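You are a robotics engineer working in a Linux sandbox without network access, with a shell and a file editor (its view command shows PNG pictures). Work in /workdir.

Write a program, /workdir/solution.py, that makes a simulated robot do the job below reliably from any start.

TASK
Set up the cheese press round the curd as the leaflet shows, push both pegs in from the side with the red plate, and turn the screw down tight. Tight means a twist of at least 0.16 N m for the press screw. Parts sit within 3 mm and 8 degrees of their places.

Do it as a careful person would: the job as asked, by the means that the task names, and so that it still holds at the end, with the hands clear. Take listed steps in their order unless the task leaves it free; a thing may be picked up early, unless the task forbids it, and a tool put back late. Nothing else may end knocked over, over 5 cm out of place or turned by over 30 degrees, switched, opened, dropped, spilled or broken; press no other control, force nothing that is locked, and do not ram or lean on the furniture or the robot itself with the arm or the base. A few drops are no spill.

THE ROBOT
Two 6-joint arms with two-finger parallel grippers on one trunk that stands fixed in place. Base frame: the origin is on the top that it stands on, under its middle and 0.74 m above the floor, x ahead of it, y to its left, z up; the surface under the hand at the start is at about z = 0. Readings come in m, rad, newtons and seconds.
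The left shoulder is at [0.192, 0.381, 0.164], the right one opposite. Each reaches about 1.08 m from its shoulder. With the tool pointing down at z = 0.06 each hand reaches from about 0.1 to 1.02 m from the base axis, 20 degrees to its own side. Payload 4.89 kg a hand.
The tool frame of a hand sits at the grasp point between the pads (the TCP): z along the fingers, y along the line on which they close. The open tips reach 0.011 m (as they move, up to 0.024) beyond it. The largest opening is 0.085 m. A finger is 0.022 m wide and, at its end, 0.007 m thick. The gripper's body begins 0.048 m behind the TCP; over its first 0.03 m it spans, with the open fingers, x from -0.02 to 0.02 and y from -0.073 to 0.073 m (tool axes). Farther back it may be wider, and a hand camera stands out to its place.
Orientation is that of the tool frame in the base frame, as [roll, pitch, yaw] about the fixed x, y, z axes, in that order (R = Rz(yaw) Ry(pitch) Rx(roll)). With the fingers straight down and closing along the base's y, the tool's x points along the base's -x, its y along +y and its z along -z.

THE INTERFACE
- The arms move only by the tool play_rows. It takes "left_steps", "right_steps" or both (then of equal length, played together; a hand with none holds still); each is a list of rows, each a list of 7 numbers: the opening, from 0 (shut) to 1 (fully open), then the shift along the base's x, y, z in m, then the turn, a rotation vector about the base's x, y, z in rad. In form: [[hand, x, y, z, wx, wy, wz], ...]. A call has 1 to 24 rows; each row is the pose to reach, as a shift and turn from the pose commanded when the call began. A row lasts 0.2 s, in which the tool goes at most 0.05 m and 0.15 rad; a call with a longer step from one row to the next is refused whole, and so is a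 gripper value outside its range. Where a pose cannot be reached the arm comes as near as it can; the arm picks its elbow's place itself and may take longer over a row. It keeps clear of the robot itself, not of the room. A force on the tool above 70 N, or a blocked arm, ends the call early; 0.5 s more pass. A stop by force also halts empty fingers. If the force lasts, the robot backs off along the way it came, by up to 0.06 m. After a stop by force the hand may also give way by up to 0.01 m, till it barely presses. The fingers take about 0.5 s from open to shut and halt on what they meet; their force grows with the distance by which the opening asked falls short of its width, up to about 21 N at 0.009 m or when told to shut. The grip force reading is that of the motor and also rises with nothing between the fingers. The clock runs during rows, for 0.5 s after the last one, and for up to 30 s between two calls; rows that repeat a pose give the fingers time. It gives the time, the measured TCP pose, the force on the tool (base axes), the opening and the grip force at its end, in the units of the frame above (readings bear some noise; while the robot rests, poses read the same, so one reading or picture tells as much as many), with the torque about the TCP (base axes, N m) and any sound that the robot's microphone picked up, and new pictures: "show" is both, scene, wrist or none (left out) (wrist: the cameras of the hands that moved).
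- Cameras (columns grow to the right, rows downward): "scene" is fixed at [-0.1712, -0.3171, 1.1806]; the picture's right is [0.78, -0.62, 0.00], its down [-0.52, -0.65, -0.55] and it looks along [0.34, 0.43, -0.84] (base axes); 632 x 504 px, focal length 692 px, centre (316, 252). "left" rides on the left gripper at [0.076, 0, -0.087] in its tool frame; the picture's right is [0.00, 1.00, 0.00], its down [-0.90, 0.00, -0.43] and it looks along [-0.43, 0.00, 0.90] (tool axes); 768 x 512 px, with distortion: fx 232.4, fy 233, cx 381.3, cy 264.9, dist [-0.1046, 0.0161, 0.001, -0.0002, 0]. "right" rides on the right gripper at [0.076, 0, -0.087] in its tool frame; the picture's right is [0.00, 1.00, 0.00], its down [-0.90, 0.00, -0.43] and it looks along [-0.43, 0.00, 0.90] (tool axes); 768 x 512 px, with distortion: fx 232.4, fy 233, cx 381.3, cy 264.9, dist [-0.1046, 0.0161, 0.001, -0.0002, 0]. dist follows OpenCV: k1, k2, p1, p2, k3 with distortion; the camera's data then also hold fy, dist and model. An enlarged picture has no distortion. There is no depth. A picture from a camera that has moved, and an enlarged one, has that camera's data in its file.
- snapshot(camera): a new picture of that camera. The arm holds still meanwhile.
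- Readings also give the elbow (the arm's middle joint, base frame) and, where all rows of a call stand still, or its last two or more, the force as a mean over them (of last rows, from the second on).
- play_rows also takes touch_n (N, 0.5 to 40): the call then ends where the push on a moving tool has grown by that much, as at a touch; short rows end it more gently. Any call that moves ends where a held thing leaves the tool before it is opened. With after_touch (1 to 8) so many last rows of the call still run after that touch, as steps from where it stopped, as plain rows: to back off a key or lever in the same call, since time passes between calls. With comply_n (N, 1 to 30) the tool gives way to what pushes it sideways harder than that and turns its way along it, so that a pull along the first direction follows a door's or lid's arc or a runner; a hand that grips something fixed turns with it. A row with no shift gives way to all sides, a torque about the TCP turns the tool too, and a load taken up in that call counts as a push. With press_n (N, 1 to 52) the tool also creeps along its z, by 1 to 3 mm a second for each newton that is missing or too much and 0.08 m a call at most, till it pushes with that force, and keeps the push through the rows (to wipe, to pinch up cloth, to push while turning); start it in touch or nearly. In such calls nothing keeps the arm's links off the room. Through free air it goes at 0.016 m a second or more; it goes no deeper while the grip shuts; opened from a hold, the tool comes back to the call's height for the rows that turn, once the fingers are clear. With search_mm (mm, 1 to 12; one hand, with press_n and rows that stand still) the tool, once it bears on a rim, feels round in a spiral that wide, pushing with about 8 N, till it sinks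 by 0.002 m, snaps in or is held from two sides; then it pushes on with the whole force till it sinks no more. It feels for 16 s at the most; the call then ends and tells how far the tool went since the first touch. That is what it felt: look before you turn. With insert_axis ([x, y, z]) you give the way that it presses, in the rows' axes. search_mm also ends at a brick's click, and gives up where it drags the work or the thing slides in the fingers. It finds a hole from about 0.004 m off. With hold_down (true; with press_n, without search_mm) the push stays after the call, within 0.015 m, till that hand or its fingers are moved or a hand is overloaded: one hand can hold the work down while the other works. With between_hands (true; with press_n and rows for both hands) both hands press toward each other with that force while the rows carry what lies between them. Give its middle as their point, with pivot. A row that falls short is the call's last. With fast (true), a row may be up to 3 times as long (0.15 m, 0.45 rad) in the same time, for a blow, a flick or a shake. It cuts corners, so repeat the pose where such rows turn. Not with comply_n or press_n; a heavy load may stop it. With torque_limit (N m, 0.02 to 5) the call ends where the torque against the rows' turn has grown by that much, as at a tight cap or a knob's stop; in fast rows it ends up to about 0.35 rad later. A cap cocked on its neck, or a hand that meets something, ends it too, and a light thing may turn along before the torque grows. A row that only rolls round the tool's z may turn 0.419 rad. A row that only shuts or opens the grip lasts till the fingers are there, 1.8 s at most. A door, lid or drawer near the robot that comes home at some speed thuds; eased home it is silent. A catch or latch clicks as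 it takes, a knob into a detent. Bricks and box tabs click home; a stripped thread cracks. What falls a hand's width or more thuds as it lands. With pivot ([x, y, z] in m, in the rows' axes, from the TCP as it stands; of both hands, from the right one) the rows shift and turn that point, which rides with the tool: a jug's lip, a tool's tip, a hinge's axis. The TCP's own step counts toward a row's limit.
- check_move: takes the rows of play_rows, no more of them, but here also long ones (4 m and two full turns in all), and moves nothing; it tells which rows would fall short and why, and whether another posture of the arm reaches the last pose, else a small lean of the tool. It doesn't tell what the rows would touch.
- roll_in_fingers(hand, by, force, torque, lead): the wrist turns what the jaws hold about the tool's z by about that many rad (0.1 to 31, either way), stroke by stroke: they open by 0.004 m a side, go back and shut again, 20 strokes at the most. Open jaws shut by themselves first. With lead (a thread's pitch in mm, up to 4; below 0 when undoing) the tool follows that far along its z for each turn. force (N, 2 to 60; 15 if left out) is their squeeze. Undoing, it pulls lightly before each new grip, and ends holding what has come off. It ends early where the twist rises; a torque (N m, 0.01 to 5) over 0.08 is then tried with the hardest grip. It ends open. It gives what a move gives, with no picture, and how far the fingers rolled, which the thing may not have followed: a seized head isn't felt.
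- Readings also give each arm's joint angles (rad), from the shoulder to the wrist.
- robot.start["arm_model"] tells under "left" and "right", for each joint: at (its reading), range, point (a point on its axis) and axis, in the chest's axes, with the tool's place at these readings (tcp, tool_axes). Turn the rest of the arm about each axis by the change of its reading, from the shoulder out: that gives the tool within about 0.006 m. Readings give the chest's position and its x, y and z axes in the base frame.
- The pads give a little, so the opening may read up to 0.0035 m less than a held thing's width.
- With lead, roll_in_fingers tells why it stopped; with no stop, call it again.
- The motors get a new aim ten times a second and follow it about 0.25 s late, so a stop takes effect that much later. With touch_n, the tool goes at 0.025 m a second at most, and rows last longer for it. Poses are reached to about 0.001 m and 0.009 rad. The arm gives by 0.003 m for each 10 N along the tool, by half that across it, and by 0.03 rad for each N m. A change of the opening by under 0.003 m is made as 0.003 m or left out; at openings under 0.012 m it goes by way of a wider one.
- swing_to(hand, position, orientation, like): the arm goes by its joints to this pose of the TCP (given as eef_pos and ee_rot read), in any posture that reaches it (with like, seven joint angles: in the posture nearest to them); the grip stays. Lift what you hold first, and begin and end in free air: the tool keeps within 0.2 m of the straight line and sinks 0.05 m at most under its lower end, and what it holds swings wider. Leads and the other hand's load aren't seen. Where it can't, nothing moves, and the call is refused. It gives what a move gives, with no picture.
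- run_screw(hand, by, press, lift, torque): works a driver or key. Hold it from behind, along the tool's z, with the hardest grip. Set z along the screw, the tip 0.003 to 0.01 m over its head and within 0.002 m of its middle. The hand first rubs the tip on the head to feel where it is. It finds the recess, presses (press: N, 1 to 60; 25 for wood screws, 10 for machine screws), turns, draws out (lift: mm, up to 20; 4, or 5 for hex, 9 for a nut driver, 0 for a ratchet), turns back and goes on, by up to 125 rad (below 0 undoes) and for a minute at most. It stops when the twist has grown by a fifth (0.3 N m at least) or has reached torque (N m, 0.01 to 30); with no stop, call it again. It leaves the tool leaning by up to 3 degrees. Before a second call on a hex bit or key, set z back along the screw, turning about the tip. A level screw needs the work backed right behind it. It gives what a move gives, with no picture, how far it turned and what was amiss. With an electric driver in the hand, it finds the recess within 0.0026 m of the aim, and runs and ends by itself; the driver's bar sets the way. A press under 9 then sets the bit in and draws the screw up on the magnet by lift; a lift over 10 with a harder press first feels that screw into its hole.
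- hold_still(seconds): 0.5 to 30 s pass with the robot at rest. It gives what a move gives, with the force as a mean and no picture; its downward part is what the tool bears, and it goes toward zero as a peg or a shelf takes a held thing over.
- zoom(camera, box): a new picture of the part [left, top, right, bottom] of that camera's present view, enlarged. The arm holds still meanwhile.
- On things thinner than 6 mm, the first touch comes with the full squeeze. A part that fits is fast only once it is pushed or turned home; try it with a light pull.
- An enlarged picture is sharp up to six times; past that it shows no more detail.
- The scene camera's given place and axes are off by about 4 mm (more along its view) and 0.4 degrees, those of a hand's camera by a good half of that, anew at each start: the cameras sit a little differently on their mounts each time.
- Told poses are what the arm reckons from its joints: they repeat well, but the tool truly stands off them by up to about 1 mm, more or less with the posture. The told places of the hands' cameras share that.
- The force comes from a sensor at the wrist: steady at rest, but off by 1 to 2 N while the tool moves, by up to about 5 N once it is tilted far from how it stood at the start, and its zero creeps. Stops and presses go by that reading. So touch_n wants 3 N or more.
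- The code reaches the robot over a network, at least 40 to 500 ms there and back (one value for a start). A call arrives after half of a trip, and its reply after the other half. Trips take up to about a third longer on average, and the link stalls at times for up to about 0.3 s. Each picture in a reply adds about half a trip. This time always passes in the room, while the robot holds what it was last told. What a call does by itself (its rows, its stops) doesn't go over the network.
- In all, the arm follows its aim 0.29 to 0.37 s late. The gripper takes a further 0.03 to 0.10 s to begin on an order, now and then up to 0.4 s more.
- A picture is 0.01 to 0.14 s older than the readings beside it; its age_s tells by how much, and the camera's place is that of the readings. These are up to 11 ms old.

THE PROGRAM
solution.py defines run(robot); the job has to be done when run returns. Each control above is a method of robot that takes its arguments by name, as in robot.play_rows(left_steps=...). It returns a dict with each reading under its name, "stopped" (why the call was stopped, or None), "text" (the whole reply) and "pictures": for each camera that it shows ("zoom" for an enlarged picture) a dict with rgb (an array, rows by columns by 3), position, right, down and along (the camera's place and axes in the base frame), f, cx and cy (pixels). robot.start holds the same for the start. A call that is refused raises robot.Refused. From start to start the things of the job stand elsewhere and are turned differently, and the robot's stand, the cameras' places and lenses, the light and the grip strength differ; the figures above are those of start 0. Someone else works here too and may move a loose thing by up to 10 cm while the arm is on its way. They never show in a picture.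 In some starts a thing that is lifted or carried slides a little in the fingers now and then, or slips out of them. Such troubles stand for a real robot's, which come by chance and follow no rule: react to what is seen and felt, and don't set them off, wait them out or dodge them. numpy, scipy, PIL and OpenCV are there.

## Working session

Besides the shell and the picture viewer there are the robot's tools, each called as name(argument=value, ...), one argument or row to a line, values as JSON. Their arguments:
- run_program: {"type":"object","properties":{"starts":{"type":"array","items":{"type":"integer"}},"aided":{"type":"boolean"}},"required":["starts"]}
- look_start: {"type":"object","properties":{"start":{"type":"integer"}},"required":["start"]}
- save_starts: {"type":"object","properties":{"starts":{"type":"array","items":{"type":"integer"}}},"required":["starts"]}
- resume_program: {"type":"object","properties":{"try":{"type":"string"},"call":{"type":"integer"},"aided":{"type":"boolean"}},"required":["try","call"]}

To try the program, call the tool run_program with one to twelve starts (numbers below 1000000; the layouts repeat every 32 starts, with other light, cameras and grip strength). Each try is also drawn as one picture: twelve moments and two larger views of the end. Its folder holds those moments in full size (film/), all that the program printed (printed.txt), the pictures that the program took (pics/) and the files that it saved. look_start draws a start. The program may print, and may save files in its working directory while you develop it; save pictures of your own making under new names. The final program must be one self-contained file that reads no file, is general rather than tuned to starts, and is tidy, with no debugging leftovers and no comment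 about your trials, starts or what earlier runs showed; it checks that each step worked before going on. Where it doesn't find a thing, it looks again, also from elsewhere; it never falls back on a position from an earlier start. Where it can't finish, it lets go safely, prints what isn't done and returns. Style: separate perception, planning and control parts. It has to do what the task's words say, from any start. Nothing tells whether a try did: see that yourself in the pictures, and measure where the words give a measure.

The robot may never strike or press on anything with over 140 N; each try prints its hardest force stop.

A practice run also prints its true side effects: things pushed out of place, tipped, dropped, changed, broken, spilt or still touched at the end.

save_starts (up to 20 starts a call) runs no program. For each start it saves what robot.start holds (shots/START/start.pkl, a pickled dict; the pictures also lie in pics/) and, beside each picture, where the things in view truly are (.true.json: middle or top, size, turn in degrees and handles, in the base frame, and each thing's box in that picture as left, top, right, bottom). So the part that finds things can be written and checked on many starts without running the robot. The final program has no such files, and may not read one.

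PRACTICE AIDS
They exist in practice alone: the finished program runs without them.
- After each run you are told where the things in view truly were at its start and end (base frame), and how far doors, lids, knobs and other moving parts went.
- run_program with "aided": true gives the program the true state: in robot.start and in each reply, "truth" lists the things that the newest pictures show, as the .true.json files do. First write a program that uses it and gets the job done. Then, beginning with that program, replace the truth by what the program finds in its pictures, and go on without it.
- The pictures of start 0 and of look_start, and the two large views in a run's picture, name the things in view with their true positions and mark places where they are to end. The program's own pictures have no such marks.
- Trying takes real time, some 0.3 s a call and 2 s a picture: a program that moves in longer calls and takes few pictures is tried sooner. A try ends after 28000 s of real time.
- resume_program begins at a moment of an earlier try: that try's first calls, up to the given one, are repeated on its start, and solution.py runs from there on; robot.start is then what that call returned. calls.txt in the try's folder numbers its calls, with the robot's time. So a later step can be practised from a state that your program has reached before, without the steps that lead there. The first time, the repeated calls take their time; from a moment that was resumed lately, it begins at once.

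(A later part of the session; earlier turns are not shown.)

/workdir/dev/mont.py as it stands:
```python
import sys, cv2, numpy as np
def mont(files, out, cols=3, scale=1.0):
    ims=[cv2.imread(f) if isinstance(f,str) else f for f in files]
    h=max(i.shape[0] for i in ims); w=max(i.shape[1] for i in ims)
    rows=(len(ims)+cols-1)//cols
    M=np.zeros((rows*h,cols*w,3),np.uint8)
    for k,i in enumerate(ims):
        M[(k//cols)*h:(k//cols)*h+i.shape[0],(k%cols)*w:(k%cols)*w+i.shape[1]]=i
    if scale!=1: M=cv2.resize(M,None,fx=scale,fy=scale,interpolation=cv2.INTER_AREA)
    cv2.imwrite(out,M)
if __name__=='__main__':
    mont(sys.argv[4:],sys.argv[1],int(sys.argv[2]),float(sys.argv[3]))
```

View /workdir/viz/a.png

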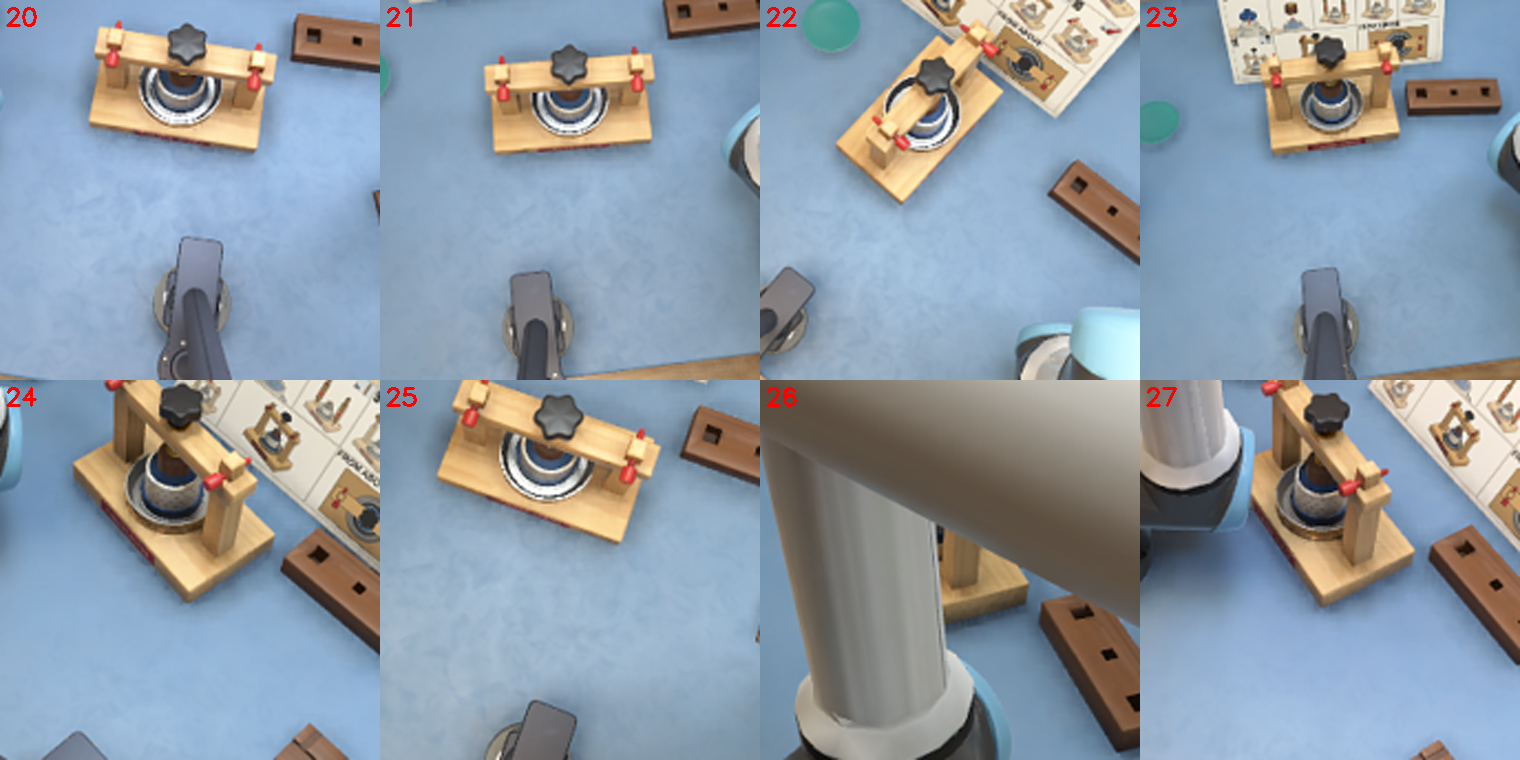

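```bash
cd /workdir && md5sum solution.py /tmp/final_v1.py && wc -l src/*.py && ls runs | tail -20 && ls runs/048_start26/pics | tail -30
```

```text
8c3f804d2ed95aec7c15acab7c08c252  solution.py
8c3f804d2ed95aec7c15acab7c08c252  /tmp/final_v1.py
    12 src/00_head.py
    87 src/10_geometry.py
   302 src/20_solids.py
   105 src/22_robot_shapes.py
   133 src/24_parts.py
   243 src/30_camera.py
   282 src/34_finder.py
   284 src/40_scene.py
    86 src/50_kinematics.py
   143 src/52_routes.py
    91 src/54_grasps.py
   127 src/55_places.py
   252 src/56_transfers.py
   269 src/60_arm.py
   173 src/70_looking.py
   339 src/80_skills.py
   146 src/90_main.py
  3074 total
043_start102
044_start102
045_start132
045_start133
045_start134
045_start137
045_start140
045_start143
045_start145
045_start146
046_start137
047_start100
048_start20
048_start21
048_start22
048_start23
048_start24
048_start25
048_start26
048_start27
489_zoom.json
489_zoom.png
496_zoom.json
496_zoom.png
499_zoom.json
499_zoom.png
501_zoom.json
501_zoom.png
505_zoom.json
505_zoom.png
509_zoom.json
509_zoom.png
512_zoom.json
512_zoom.png
513_zoom.json
513_zoom.png
615_zoom.json
615_zoom.png
616_zoom.json
616_zoom.png
618_zoom.json
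618_zoom.png
620_zoom.json
620_zoom.png
625_zoom.json
625_zoom.png
628_zoom.json
628_zoom.png
636_zoom.json
636_zoom.png
```

```bash
cd /workdir && python dev/mont.py viz/a.png 4 0.6 runs/048_start26/pics/{615,616,618,620,625,628,636}_zoom.png && cat runs/048_start26/printed.txt && cat runs/048_start22/printed.txt && cat runs/048_start23/printed.txt
```

```text
trouble: the follower has to be taken another way
trouble: the post slipped out of the left hand
trouble: the post slipped out of the left hand
the press is set up, pegged and tight
trouble: the hoop would not go into its place
trouble: the hoop would not go into its place
trouble: the hoop would not go into its place
trouble: the hoop would not go into its place
the press is set up, pegged and tight
trouble: the peg does not seem to sit right
the press is set up, pegged and tight
```

View /workdir/viz/a.png

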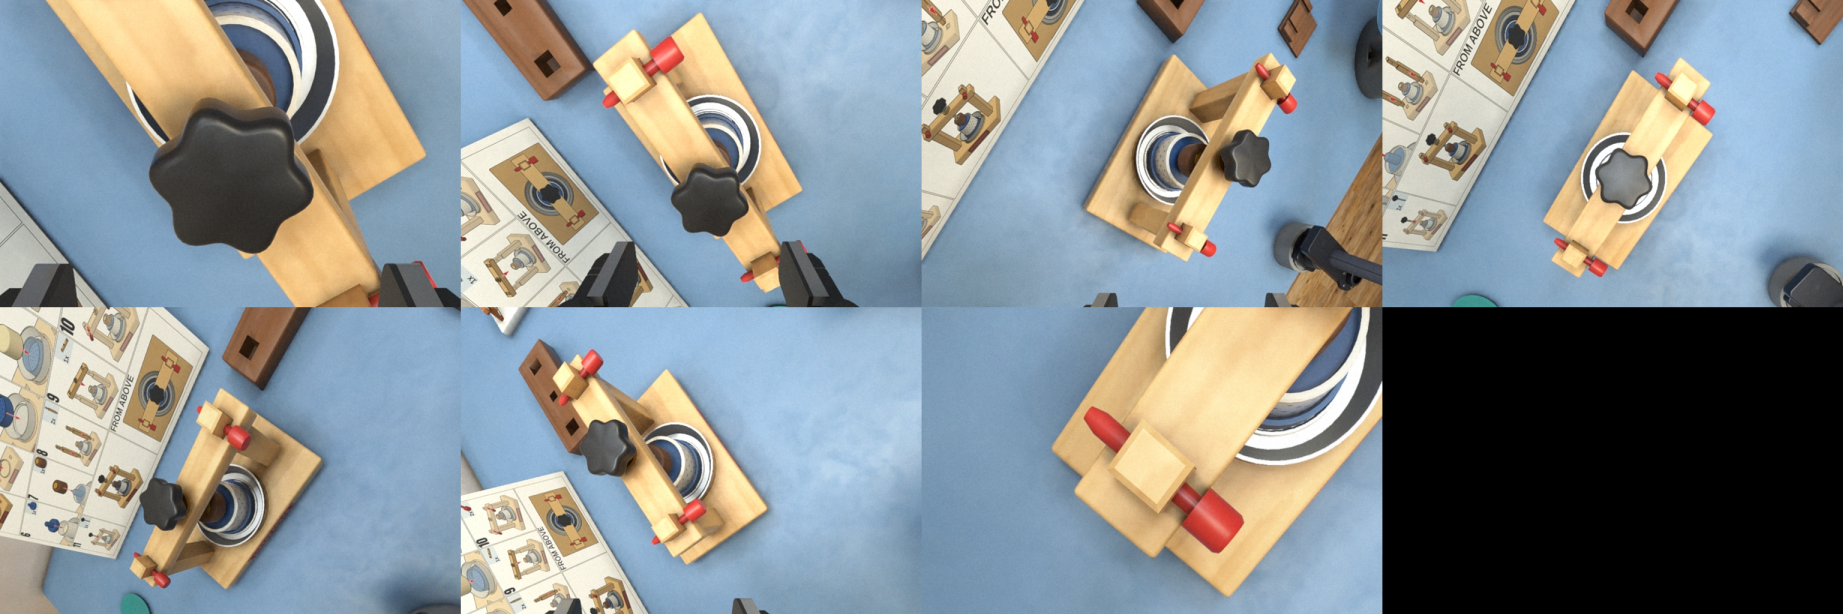

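```bash
cd /workdir && cat src/80_skills.py
```

```text
# ======================================================================================
# Control: handling the parts
# ======================================================================================

CURD_GAP, KNOB_GAP = 0.051, 0.066

# Twists of the press screw in N m: where it begins to bear, and what it is tightened to.
SNUG, TIGHT = 0.08, 0.26


def carrying_speed(arm):
    return 0.4 if arm.load.thing.kind == "curd" else 0.7


def observe(arm, thing):
    """Looks at a loose thing from where the hand is, and for it if it isn't where it was."""
    scene, views = arm.rig.scene, [arm.look(thing.corners, 0.012)]
    if scene.refit(thing, views, least=SURE) < SURE and not scene.relocate(thing, views + [arm.look()]):
        where, thing.T = thing.middle, None
        raise Trouble(f"the {thing.kind} is not where it was seen", where)


def close_in(arm, thing, tool):
    """Brings the open fingers round a thing, looking at it on the way; tells whether it lay as planned."""
    hold = inverse(grasp_frame(thing)) @ tool
    arm.move_to(tool @ shift(0, 0, -STANDOFF))
    observe(arm, thing)
    if not close_to(grasp_frame(thing) @ hold, tool, 4 * MM, 0.07):
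        return False
    arm.go(grasp_frame(thing) @ hold @ shift(0, 0, -0.035), 0.4)
    observe(arm, thing)
    if not close_to(grasp_frame(thing) @ hold, tool, 5 * MM, 0.09):
        arm.withdraw()
        return False
    tool = grasp_frame(thing) @ hold
    arm.go(tool @ shift(0, 0, -0.028), 0.3)
    touched = arm.go(tool, 0.08, touch_n=5)
    if distance(arm.tool, tool) > 2.5 * MM:
        raise (Trouble(f"the fingers met something beside the {thing.kind}", thing.middle) if touched
               else OutOfReach(f"the {arm.name} arm stopped short of the {thing.kind}"))
    return True


def approach(arm, thing, grasp, tool):
    """Closes in on a thing, from another side if it turns out to lie otherwise."""
    arm.grip(grasp.gap)
    for _ in range(3):
        with arm.heading_for(tool):
            if close_in(arm, thing, tool):
                return
        cost, tool = best_pick(arm, thing, grasp)
        if not np.isfinite(cost):
            break
    raise Trouble(f"the {thing.kind} has to be taken another way")


def take(arm, thing, grasp, tool):
    """Picks a thing up and measures how it sits in the hand."""
    approach(arm, thing, grasp, tool)
    held, where = inverse(arm.tool) @ thing.T, thing.middle
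    arm.grip(CURD_GAP if thing.kind == "curd" else 0.0)
    if thing.kind != "curd" and not -(8 if thing.kind == "screw" else 4) * MM < arm.gap - grasp.width < 3 * MM:
        arm.grip(grasp.gap)
        raise Trouble(f"the fingers did not shut on the {thing.kind} as they should", where)
    if thing.kind == "post" and abs(arm.gap - grasp.width) > 1.1 * MM:
        held = held @ tipped(90, Z)
    arm.load, arm.first_hold, arm.first_gap = Load(thing, held), held, arm.gap
    thing.T, thing.held = None, True
    start = arm.aim
    if arm.go(shift(0.014 * Z) @ start, 0.1, touch_n=12):
        arm.go(start, 0.1, touch_n=12)
        let_go(arm)
        raise Trouble(f"the {thing.kind} is caught on something", where)
    arm.go(shift(LIFT * Z) @ start, 0.4)
    measure_load(arm, [look_at_load(arm)])


def look_at_load(arm):
    return arm.look(apply(arm.tool @ arm.load.T, skin_of(arm.load.thing.kind)[0][::7]), 0.012)


def measure_load(arm, views):
    """Updates how the load sits in the hand, from views taken where the hand is now."""
    thing = arm.load.thing
    holds = [arm.first_hold] + [arm.load.T] * (not close_to(arm.load.T, arm.first_hold, 3 * MM, 0.05))
    sighting = fit_held(thing.kind, [arm.tool @ T for T in holds], arm.tool, arm.gap, views, arm.rig.scene.scenery())
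    if arm.load_astray or max(sighting.score, sighting.support - 0.3) < 0.4:
        raise arm.lost() if thing.kind == "curd" else Trouble(f"the {thing.kind} has shifted in the hand")
    arm.load = Load(thing, inverse(arm.tool) @ sighting.T)


def sight_place(arm, place):
    """Measures the load and the press afresh; gives the place as it then turns out."""
    scene, thing = arm.rig.scene, arm.load.thing
    skin = skin_of(thing.kind)[0][::7]
    points = apply(arm.tool @ arm.load.T, skin)
    leading = points[points @ place.way > (points @ place.way).max() - 0.03]
    views = [arm.look(np.vstack([leading, leading + (place.T[:3, 3] - (arm.tool @ arm.load.T)[:3, 3]) / 2]), 0.012),
             arm.look(np.vstack([points, scene.base.corners]))]
    if thing.kind == "screw":
        views.append(look_at_load(arm))
    measure_load(arm, views)
    carried = arm.tool @ arm.load.T
    if place.side is not None:
        load = [(thing.body, carried)]
        if not scene.press_stands(views, load) and not scene.relocate_press(views + [arm.look()], load):
            raise Trouble("the base is not where it was seen", scene.base.middle)
        for support in supports_of(scene, thing.kind, place.side):
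            scene.refit(support, views, 0.0015, 0.5, load)
        place = place_of(scene, thing.kind, place.side)
    return turned_like(place, thing.kind, carried)


def tool_for(arm, place, back):
    """The tool's pose that holds the load `back` short of its place."""
    return shift(-back * place.way) @ place.T @ inverse(arm.load.T)


def hover(arm, place):
    """Carries the load to just before its place; gives that place as last seen."""
    for _ in range(4):
        cost, place = best_place(arm, arm.load, arm.gap, place)
        if not np.isfinite(cost):
            break
        with arm.heading_for(tool_for(arm, place, 0)):
            arm.move_to(tool_for(arm, place, place.entry + HOVER), carrying_speed(arm))
        place = sight_place(arm, place)
        if close_to(tool_for(arm, place, place.entry + HOVER), arm.aim, 8 * MM, 0.08):
            return place
    raise Trouble(f"the {arm.load.thing.kind} can't be brought to its place as it is held")


def push_in(arm, place, aside):
    """Moves the load into its place, harder if it sticks; gives how far short of home it ends."""
    kind = arm.load.thing.kind
    arm.go(shift(aside) @ tool_for(arm, place, place.entry - 2 * MM), 0.2)
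    if kind == "curd":
        arm.go(tool_for(arm, place, 0.7 * MM), 0.08)
    further = MM if kind == "peg" else 7 * MM
    for force in FITS[kind].pushes if place.side is not None else FITS[kind].pushes[:1]:
        arm.go(shift(aside) @ tool_for(arm, place, -further), 0.05, touch_n=force)
        if misfit(kind, arm.tool @ arm.load.T, place)[0] < 1.5 * MM:
            break
    return misfit(kind, arm.tool @ arm.load.T, place)[0]


def insert(arm, place, attempt):
    """From just before its place, moves the load home; where it won't go, backs out again. Tells whether it may be let go.

    A post that binds when it is well into its slot is held askew, and rights itself once the fingers open."""
    kind, clear = arm.load.thing.kind, arm.aim
    slack = 0.01 if place.side is None else 0.6 * POST_FOOT if kind == "post" else FITS[kind].slack * MM
    arm.go(tool_for(arm, place, place.entry), 0.3)
    place = sight_place(arm, place)
    if close_to(tool_for(arm, place, place.entry), arm.aim, 4 * MM, 0.05):
        aside = place.T[:3, :3] @ apply(turn(Z, 2.1 * attempt), 0.7 * MM * X) * (attempt > 1)
        if push_in(arm, place, aside) < slack:
            return True
    arm.go(shift(((clear - arm.aim)[:3, 3] @ place.way) * place.way) @ arm.aim, 0.1)
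    return False


def let_go(arm):
    """Opens the fingers and draws the hand back."""
    thing, held = arm.load
    thing.T, thing.held, arm.load = arm.tool @ held, False, None
    arm.grip(released_gap(thing.kind, CURD_WIDTH if thing.kind == "curd" else arm.gap))
    arm.go(arm.aim @ shift(0, 0, -0.025), 0.15)
    arm.go(arm.aim @ shift(0, 0, 0.025 - STANDOFF), 0.4)


def deliver(arm, place):
    """Takes the load to its place, lets go, and checks by eye how it sits."""
    thing = arm.load.thing
    for attempt in range(5):
        place = hover(arm, place)
        with arm.heading_for(tool_for(arm, place, 0)):
            if insert(arm, place, attempt):
                break
    else:
        raise Trouble(f"the {thing.kind} would not go into its place", place.T[:3, 3])
    let_go(arm)
    if place.side is None:
        sunk = levelled(thing.kind, thing.T)
        thing.T = shift(-lowest_point(thing.kind, sunk) * Z) @ sunk
        observe(arm, thing)
    else:
        check_fit(arm, thing, place)


def check_fit(arm, thing, place):
    """Books a part that has just been let go as fitted, if it is seen to sit in its place."""
    scene, views = arm.rig.scene, [arm.look(thing.corners)]
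    if thing.kind == "post" and misfit("post", thing.T, place)[0] > FITS["post"].slack * MM:
        thing.T = best_of(settle("post", T, views, scene.scenery([thing]), 0.003, 1.5) for T in (thing.T, place.T)).T
    if scene.refit(thing, views, 0.003, 1.5) < DOUBTFUL or not seat(scene, thing):
        raise Trouble(f"the {thing.kind} does not seem to sit right", thing.middle)


def set_aside(arm):
    """Puts the load down on a free spot of the table, or else on what lies under it; gives where it then is.

    The load may not sit in the hand as believed, so it is carried slowly and lowered by touch from well above."""
    thing = arm.load.thing
    with suppress(Trouble):
        for spot in table_places(arm.rig.scene, thing, arm.tool[:3, 3]):
            cost, place = best_place(arm, arm.load, arm.gap, spot)
            if np.isfinite(cost) and arm.travel(tool_for(arm, place, HOVER + 1.2 * thing.body.radius), 0.35):
                break
    if not arm.load:
        return arm.tool[:3, 3]
    height = lowest_point(thing.kind, arm.tool @ arm.load.T)
    with suppress(OutOfReach):
        arm.go(shift((0.7 * MM - height if thing.kind == "curd" else -0.02 - height) * Z) @ arm.aim, 0.08, touch_n=4)
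    let_go(arm)
    return thing.middle


def shove_clear(rig, thing):
    """Pushes a lying thing out into the open with the shut finger tips; tells whether there was a way to."""
    for way in shoves_for(rig.scene, thing)[:10]:
        chosen = best_hand(rig, lambda arm: best_shove(arm, thing, way))
        if chosen:
            arm, tool, parking = chosen
            arm.other.park(parking)
            arm.grip(0.0)
            with arm.heading_for(tool):
                if close_in(arm, thing, tool):
                    start = arm.aim
                    arm.go(shift(way) @ start, 0.1, touch_n=5)
                    thing.T = shift((arm.aim - start)[:3, 3]) @ thing.T
                    arm.follow([[shift(-4 * MM * unit(way)) @ arm.aim], [arm.aim @ shift(0, 0, -STANDOFF)]], 0.3)
            return True
    return False


def peg_gap(scene, peg):
    return misfit("peg", peg.T, place_of(scene, "peg", peg.side))[0]


def push_home(rig, peg):
    """Pushes a peg's head up to the beam with the shut fingers."""
    scene = rig.scene
    way = place_of(scene, "peg", peg.side).way
    chosen = best_hand(rig, lambda arm: best_push(arm, peg, way))
    if not chosen:
        raise Trouble("no hand can get behind the peg")
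    arm, tool, parking = chosen
    arm.other.park(parking)
    arm.grip(0.0)
    behind = shift(-(peg_gap(scene, peg) + 6 * MM) * way) @ tool
    with arm.heading_for(tool):
        arm.move_to(behind @ shift(0, 0, -0.05))
        arm.go(behind, 0.2)
        arm.go(shift(1.5 * MM * way) @ tool, 0.03, touch_n=4)
    arm.go(behind, 0.2)
    arm.go(behind @ shift(0, 0, -STANDOFF), 0.4)
    peg.T = shift(peg_gap(scene, peg) * way) @ peg.T
    go_to_viewpoint(arm, apply(peg.T, PEG_SHAFT * Z), 0.19, 0.0, 0.0)
    check_peg(arm, peg)


def check_peg(arm, peg):
    scene = arm.rig.scene
    views = [arm.look(peg.corners, 0.025)]
    for thing in supports_of(scene, "peg", peg.side):
        scene.refit(thing, views, 0.002, 0.3)
    if scene.refit(peg, views, 0.003, 0.5) < DOUBTFUL:
        raise Trouble("a peg is not where it was put", peg.middle)


def screw_gap(scene):
    """How far the screw's tip stands over the pressure block."""
    block = scene.fitted("block")
    return scene.fitted("screw").T[2, 3] - apply(block.T, block.body.high[2] * Z)[2]


def check_screw(arm, screw):
    scene, beam = arm.rig.scene, arm.rig.scene.fitted("beam")
    views = [arm.look(screw.corners), arm.look(beam.corners)]
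    if min(scene.refit(beam, views, 0.002, 0.5), scene.refit(screw, views, 0.002, 3)) < DOUBTFUL:
        raise Trouble("the screw is not where it was put", screw.middle)


def wind(arm, screw):
    """Grips the knob and turns it through a stroke; tells whether it came tight.

    The arm overruns a stop by torque, so near the end the knob is turned in small steps, with the twist read after each."""
    def screwed(angle):
        return shift(-angle * SCREW_PITCH / (2 * np.pi) * Z) @ start @ turn(Z, angle)

    start, first_roll, zero = arm.aim, arm.joints[5], arm.reading("moment")[2]
    arm.grip(0.0)
    angle, twist, small_steps = 0.0, 0.0, 4
    for _ in range(120):
        if twist > TIGHT or angle > STROKE - 0.02 or not 0.042 < arm.gap < 0.054:
            break
        if small_steps > 0 or twist > SNUG:
            angles, small_steps = [angle + 0.03] * 3, small_steps - 1
            stopped = arm.play([screwed(a) for a in angles])
        else:
            angles = np.minimum(np.arange(angle, STROKE, 0.1)[:24] + 0.1, STROKE)
            stopped = arm.play([screwed(a) for a in angles], torque_limit=SNUG)
        angle, twist = angles[-1], arm.reading("moment")[2] - zero
        if stopped:
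            angle, small_steps = abs(arm.joints[5] - first_roll), 12
    arm.grip(KNOB_GAP)
    screw.T = screwed(angle) @ inverse(start) @ screw.T
    if twist > TIGHT:
        return True
    if angle < STROKE - 0.02:
        raise Trouble("the fingers could not turn the screw's knob", screw.middle)
    arm.follow([[screwed(angle) @ turn(Z, -back) for back in np.linspace(0, angle, 4)]])
    return False


def tighten(rig):
    """Turns the screw down till it resists with the twist TIGHT."""
    scene, screw = rig.scene, rig.scene.fitted("screw")
    chosen = best_hand(rig, lambda arm: best_knob_grip(arm, screw, KNOB_GAP))
    if not chosen:
        raise Trouble("no hand can get at the screw")
    arm, tool, parking = chosen
    arm.other.park(parking)
    arm.grip(KNOB_GAP)
    arm.move_to(shift(STANDOFF * Z) @ tool)
    check_screw(arm, screw)
    tool = knob_pose(screw, tool)
    arm.go(shift(0.03 * Z) @ tool, 0.3)
    if arm.go(tool, 0.08, touch_n=5):
        raise Trouble("the fingers met the screw's knob", screw.middle)
    strokes = int((max(screw_gap(scene), 0) + 4 * MM) / (SCREW_PITCH * STROKE / (2 * np.pi))) + 1
    tight = any(wind(arm, screw) for _ in range(strokes))
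    arm.go(shift(STANDOFF * Z) @ arm.aim, 0.3)
    check_screw(arm, screw)
    if not tight:
        raise Trouble("the screw did not come tight", screw.middle)
    if screw_gap(scene) > 6 * MM:
        raise Trouble("the screw is stuck above the block", screw.middle)
```

```bash
cd /workdir && cat src/55_places.py src/90_main.py
```

```text
# ======================================================================================
# Planning: where the parts belong
# ======================================================================================

Place = namedtuple("Place", "T way entry side")
Place.__doc__ = "A part's goal pose, and the way it moves into it and from how far; `side` is None for a spot on the table."

Fit = namedtuple("Fit", "entry play slack across pushes")
Fit.__doc__ = """How a part goes in, in millimetres: its travel, the room for opening the fingers, how far short of home it
may be let go and how far to the side it may then seem to sit; and the pushes to try on it, in newtons."""

FITS = {"dish": Fit(10, 3.7, 2, 1.6, (4,)), "drainer": Fit(10, 1.7, 2, 2.5, (4, 7)), "curd": Fit(18, 4, 3, 1.6, ()),
        "hoop": Fit(41, 4, 2, 2.5, (4, 7)), "follower": Fit(21, 4, 2.5, 2.5, (4,)), "block": Fit(17, 4, 2.5, 2.5, (4, 7)),
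        "post": Fit(29, 8, 2, 3.5, (4, 9, 16)), "beam": Fit(53, 6, 2, 3.5, (4, 8, 14)), "peg": Fit(42, 4, 22, 3.5, (5,)),
        "screw": Fit(50, 4, 24, 4, (4, 8))}

# For each part on the press's axis: the part that centres it, and its height over that part in millimetres.
STACK = {"dish": ("base", 36), "drainer": ("dish", 3.8), "curd": ("drainer", 5), "hoop": ("drainer", 5),
         "follower": ("hoop", 36), "block": ("follower", 21.3), "screw": ("beam", -16.3)}

# So much of a part's play is used to bring it nearer to the base's axis, lest small offsets add up in the stack.
INWARD = 0.5 * MM


def supports_of(scene, kind, side):
    """The parts besides the base that settle where a part has to go."""
    if kind == "peg":
        return [scene.fitted("post", side), scene.fitted("beam")]
    return [] if kind in ("dish", "post", "beam") else [scene.fitted(STACK[kind][0])]


def place_of(scene, kind, side=0):
    """Where a part belongs in the press as it stands."""
    base, supports, way = scene.base.T, supports_of(scene, kind, side), -Z
    if kind == "post":
        T = base @ shift(side * POST_SPAN, 0, BASE_TOP - POST_FOOT)
    elif kind == "beam":
        T = base @ shift((BASE_TOP - POST_FOOT + POST_SHOULDER) * Z)
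    elif kind == "peg":
        post, beam = supports
        hole, way = apply(post.T, POST_HOLE * Z), unit(beam.T[:3, 1] * [1, 1, 0])
        to_beam_side = (apply(beam.T, [side * POST_SPAN, -BEAM_SIDE, 0]) - hole) @ way
        T = frame(hole + (to_beam_side + PEG_SHAFT) * way, -way, base[:3, 0])
    else:
        centre = apply(supports[0].T if supports else base, STACK[kind][1] * MM * Z)
        inward = (base[:3, 3] - centre) * [1, 1, 0] * (kind != "screw")
        T = frame(centre + inward * min(0.5, INWARD / (np.linalg.norm(inward) + 1e-9)), Z, base[:3, 0])
    return Place(T, way, FITS[kind].entry * MM, side)


def turned_like(place, kind, T):
    """A place in which the part is turned as much like the pose T as its symmetry allows."""
    P = max(place.T @ symmetries(kind), key=lambda P: np.sum(P[:3, :3] * T[:3, :3]))
    return place._replace(T=P if kind in FOLDS else frame(P[:3, 3], P[:3, 2], T[:3, 0]))


def open_places(scene, kind):
    return [place_of(scene, kind, side) for side in ((-1, 1) if KIT.count(kind) > 1 else (0,)) if not scene.fitted(kind, side)]


def next_kind(scene):
    """The kind of part that the leaflet calls for next, or None once all are in."""
    return next((kind for kind in KIT[1:] if not all(part.fitted for part in scene.of_kind(kind))), None)


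def misfit(kind, T, place):
    """How a part at the pose T stands off a place: short of home along the way in, across that way, and in angle."""
    middle = BODIES[kind].middle
    offset = apply(place.T, middle) - apply(T, middle)
    short = offset @ place.way
    axes = (2, 0) if kind in FOLDS else (2,)
    angle = max(angle_between(T[:3, a] * (np.sign(T[:3, a] @ place.T[:3, a]) if a == 0 or kind in REVERSIBLE else 1),
                              place.T[:3, a]) for a in axes)
    return short, np.linalg.norm(offset - short * place.way), angle


def seat(scene, part):
    """Books a part as fitted if it sits in one of its open places; tells whether it does."""
    kind = part.kind
    for place in open_places(scene, kind):
        short, across, angle = misfit(kind, part.T, place)
        if (-(0.014 if kind == "screw" else 6 * MM) < short < (FITS[kind].slack + 0.5) * MM
                and across < FITS[kind].across * MM and angle < np.radians(6)):
            if kind not in ("peg", "screw"):
                aside = (part.middle - apply(place.T, part.body.middle)) * [1, 1, 0]
                part.T = shift(aside * (kind in STACK)) @ place.T
            part.fitted, part.side = True, place.side
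            return True
    return False


def landings(scene, kind, place):
    """Poses in which a part may come to rest when it slips out over its place: more or less in, askew, or toppled."""
    middle, lean = apply(place.T, BODIES[kind].middle), 0.012 / BODIES[kind].radius
    sides = [apply(turn(Z, k * np.pi / 3), X) for k in range(6)]
    askew = [shift(far * side) @ turn_about(middle, tilt * np.cross(side, Z)) @ place.T
             for side, far, tilt in itertools.product(sides, (0.006, 0.014), (-lean, 0, lean))]
    toppled = [shift(*(middle + aside)[:2], middle[2] - 0.02) @ turn(Z, yaw) @ rest
               for rest in (rests_of(kind)[1:] if kind in STACK else ())
               for aside in [0 * X] + [0.02 * side for side in sides]
               for yaw in np.arange(6 if abs(rest[2, 2]) < 0.99 else 1) * 1.1]
    part_way = [shift(-back * place.way) @ place.T for back in np.arange(0, place.entry, 0.008)]
    return part_way if kind == "peg" else part_way + [scene.lowered(kind, T) for T in askew + toppled]


def table_poses(kind):
    """The poses in which a part may be let go on the table; from a tilted one, follower and beam sink upright."""
    rests = rests_of(kind)
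    if kind in ("follower", "beam"):
        return [rests[0], set_down(kind, tipped(42)), rests[1]]
    return rests[1:2] if kind in ("peg", "screw") else rests


def table_places(scene, thing, near):
    """Places on the bare table where a thing could be set down, the roomiest and nearest first."""
    spots = np.array(list(itertools.product(np.arange(0.1, 0.52, 0.02), np.arange(-0.5, scene.left_edge - 0.08, 0.02), [0.01])))
    room = np.min([scene.distance(spots, 0.25, [thing])] + [capsule.depth(spots) - 0.03 for capsule in scene.stand], 0)
    merit = np.minimum(room, thing.body.radius + 0.06) - 0.1 * np.linalg.norm(spots - near * [1, 1, 0], axis=1)
    merit -= np.maximum(0.29 - np.min([np.linalg.norm((spots - base)[:, :2], axis=1) for base in scene.bases], 0), 0)
    for _ in range(6):
        spot = spots[np.argmax(merit)]
        merit[np.linalg.norm(spots - spot, axis=1) < 0.09] = -1
        for rest in table_poses(thing.kind):
            for yaw in np.arange(1 if abs(rest[2, 2]) > 0.99 and thing.kind not in FOLDS else 8) * 3 * np.pi / 4:
                T = shift(*spot[:2], 0) @ turn(Z, yaw) @ rest
                if scene.distance(apply(T, skin_of(thing.kind)[0][::5]), 0.03, [thing]).min() > 0.015:
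                    yield Place(T, -Z, 0.008, None)
# ======================================================================================
# The job
# ======================================================================================

# Errors that perception or planning may run into in a state of the table that they were not made for.
UNFORESEEN = (ArithmeticError, AttributeError, LookupError, StopIteration, TypeError, ValueError, cv2.error)


class Job:
    """Works through the leaflet, always doing what the state of the press calls for next."""

    # The setbacks put up with for each part; a pose that the robot would not take counts for a third.
    PATIENCE = 10

    def __init__(self, rig):
        self.rig, self.scene = rig, rig.scene
        self.transfer, self.failed, self.doubtful = None, [], []
        self.setbacks, self.slips, self.pushes, self.calibrations = Counter(), Counter(), Counter(), Counter()
        self.explored = self.tight = False

    def remaining(self):
        """What is still to be done, in words."""
        todo = [f"the {part.kind} is not fitted" for part in self.scene.parts[1:] if not part.fitted]
        todo += ["a peg is not pushed home" for _ in self.loose_pegs(2.2 * MM)]
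        return todo if self.tight else todo + ["the screw is not tight"]

    def loose_pegs(self, gap):
        return [peg for peg in self.scene.of_kind("peg")
                if peg.fitted and all(supports_of(self.scene, "peg", peg.side)) and peg_gap(self.scene, peg) > gap]

    def carry_out(self):
        while self.remaining() or self.doubtful:
            try:
                self.recover()
                self.step()
            except Trouble as trouble:
                self.note(trouble)
            except UNFORESEEN as error:
                where = self.scene.base.middle if self.explored else None
                self.note(Trouble(f"a step could not be worked out: {error!r}", where))

    def count_setback(self, reason, weight=1.0):
        kind = next_kind(self.scene)
        self.setbacks[kind] += weight
        if self.setbacks[kind] > self.PATIENCE * max(KIT.count(kind), 1):
            raise Unfinished(reason)

    def note(self, trouble):
        """Books a trouble. A slip comes by chance, so it tells against a transfer only when it keeps happening."""
        print(f"trouble: {trouble}")
        self.count_setback(str(trouble), 1 / 3 if isinstance(trouble, OutOfReach) else 1)
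        if self.transfer:
            self.slips[self.transfer.thing] += isinstance(trouble, Slipped)
            if self.slips[self.transfer.thing] > 2 or not isinstance(trouble, Slipped):
                self.failed.append(self.transfer)
        if trouble.where is not None and self.explored:
            self.doubtful.append(trouble.where)

    def recover(self):
        """After a trouble: frees the hands, then looks again where there is doubt."""
        transfer, self.transfer = self.transfer, None
        worth_a_retry = transfer and transfer.place.side is not None and sum(t is transfer for t in self.failed) < 2
        for arm in self.rig.arms:
            if transfer or self.doubtful:
                arm.withdraw()
            if arm.load and worth_a_retry and not self.doubtful:
                self.transfer = transfer
                measure_load(arm, [look_at_load(arm)])
                deliver(arm, place_of(self.scene, transfer.thing.kind, transfer.place.side))
                self.transfer = None
            elif arm.load:
                self.doubtful.append(set_aside(arm))
        while self.doubtful:
            look_again(self.rig, self.doubtful.pop())

    def step(self):
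        """Does the next thing: a peg that stands out comes before further parts, and tightening comes last."""
        scene, kind = self.scene, next_kind(self.scene)
        pegs = [peg for peg in self.loose_pegs(1.6 * MM if self.tight else 1.2 * MM) if self.pushes[peg] < 5]
        if any(seat(scene, part) for part in scene.loose() if part.kind == kind):
            return
        if not self.explored:
            explore(self.rig)
            self.explored = True
        elif pegs:
            self.pushes[pegs[0]] += 1
            self.tight &= peg_gap(scene, pegs[0]) < 0.008
            push_home(self.rig, pegs[0])
        elif kind:
            self.fetch(kind)
        elif not self.tight:
            tighten(self.rig)
            self.tight = True
            self.doubtful.append(scene.fitted("beam").middle)
        elif self.remaining():
            raise Unfinished("a peg would not go in further")

    def fetch(self, kind):
        """Makes one transfer towards fitting a part of this kind."""
        for arm in self.rig.arms:
            if not arm.camera.calibrated and self.calibrations[arm] < 2 and arm.can_face(self.scene.base.middle):
                self.calibrations[arm] += 1
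                calibrate(arm)
        if not any(part.kind == kind for part in self.scene.loose()):
            search_table(self.rig, [])
        parts = [part for part in self.scene.loose() if part.kind == kind]
        if not parts:
            raise Unfinished(f"the {kind} was not found")
        for self.scene.trim in (0.0, 5 * MM):
            self.transfer = transfer = plan_step(self.rig, kind, self.failed)
            if transfer:
                break
        else:
            cornered = next((part for part in parts if shove_clear(self.rig, part)), parts[0])
            raise Trouble(f"no way was found to take the {kind} where it lay", cornered.middle)
        if transfer.place.side is None:
            self.count_setback(f"moving things about did not help with the {kind}")
        transfer.arm.other.park(transfer.parking)
        take(transfer.arm, transfer.thing, transfer.grasp, transfer.tool)
        deliver(transfer.arm, transfer.place)
        if kind == "peg" and transfer.thing.fitted:
            check_peg(transfer.arm, transfer.thing)
        if kind == "screw" and transfer.thing.fitted:
            self.doubtful.append(self.scene.fitted("beam").middle)
        self.transfer = None

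    def leave(self):
        """Puts down whatever is still held and takes both hands clear."""
        for arm in self.rig.arms:
            with suppress(Trouble, *UNFORESEEN):
                arm.withdraw()
                if arm.load:
                    set_aside(arm)
        for arm in self.rig.arms:
            with suppress(Trouble, *UNFORESEEN):
                arm.park()


def run(robot):
    job = Job(Rig(robot))
    try:
        job.carry_out()
    except (Trouble, Unfinished) as reason:
        print(f"giving up: {reason}")
    job.leave()
    print("not done: " + "; ".join(job.remaining()) if job.remaining() else "the press is set up, pegged and tight")
```

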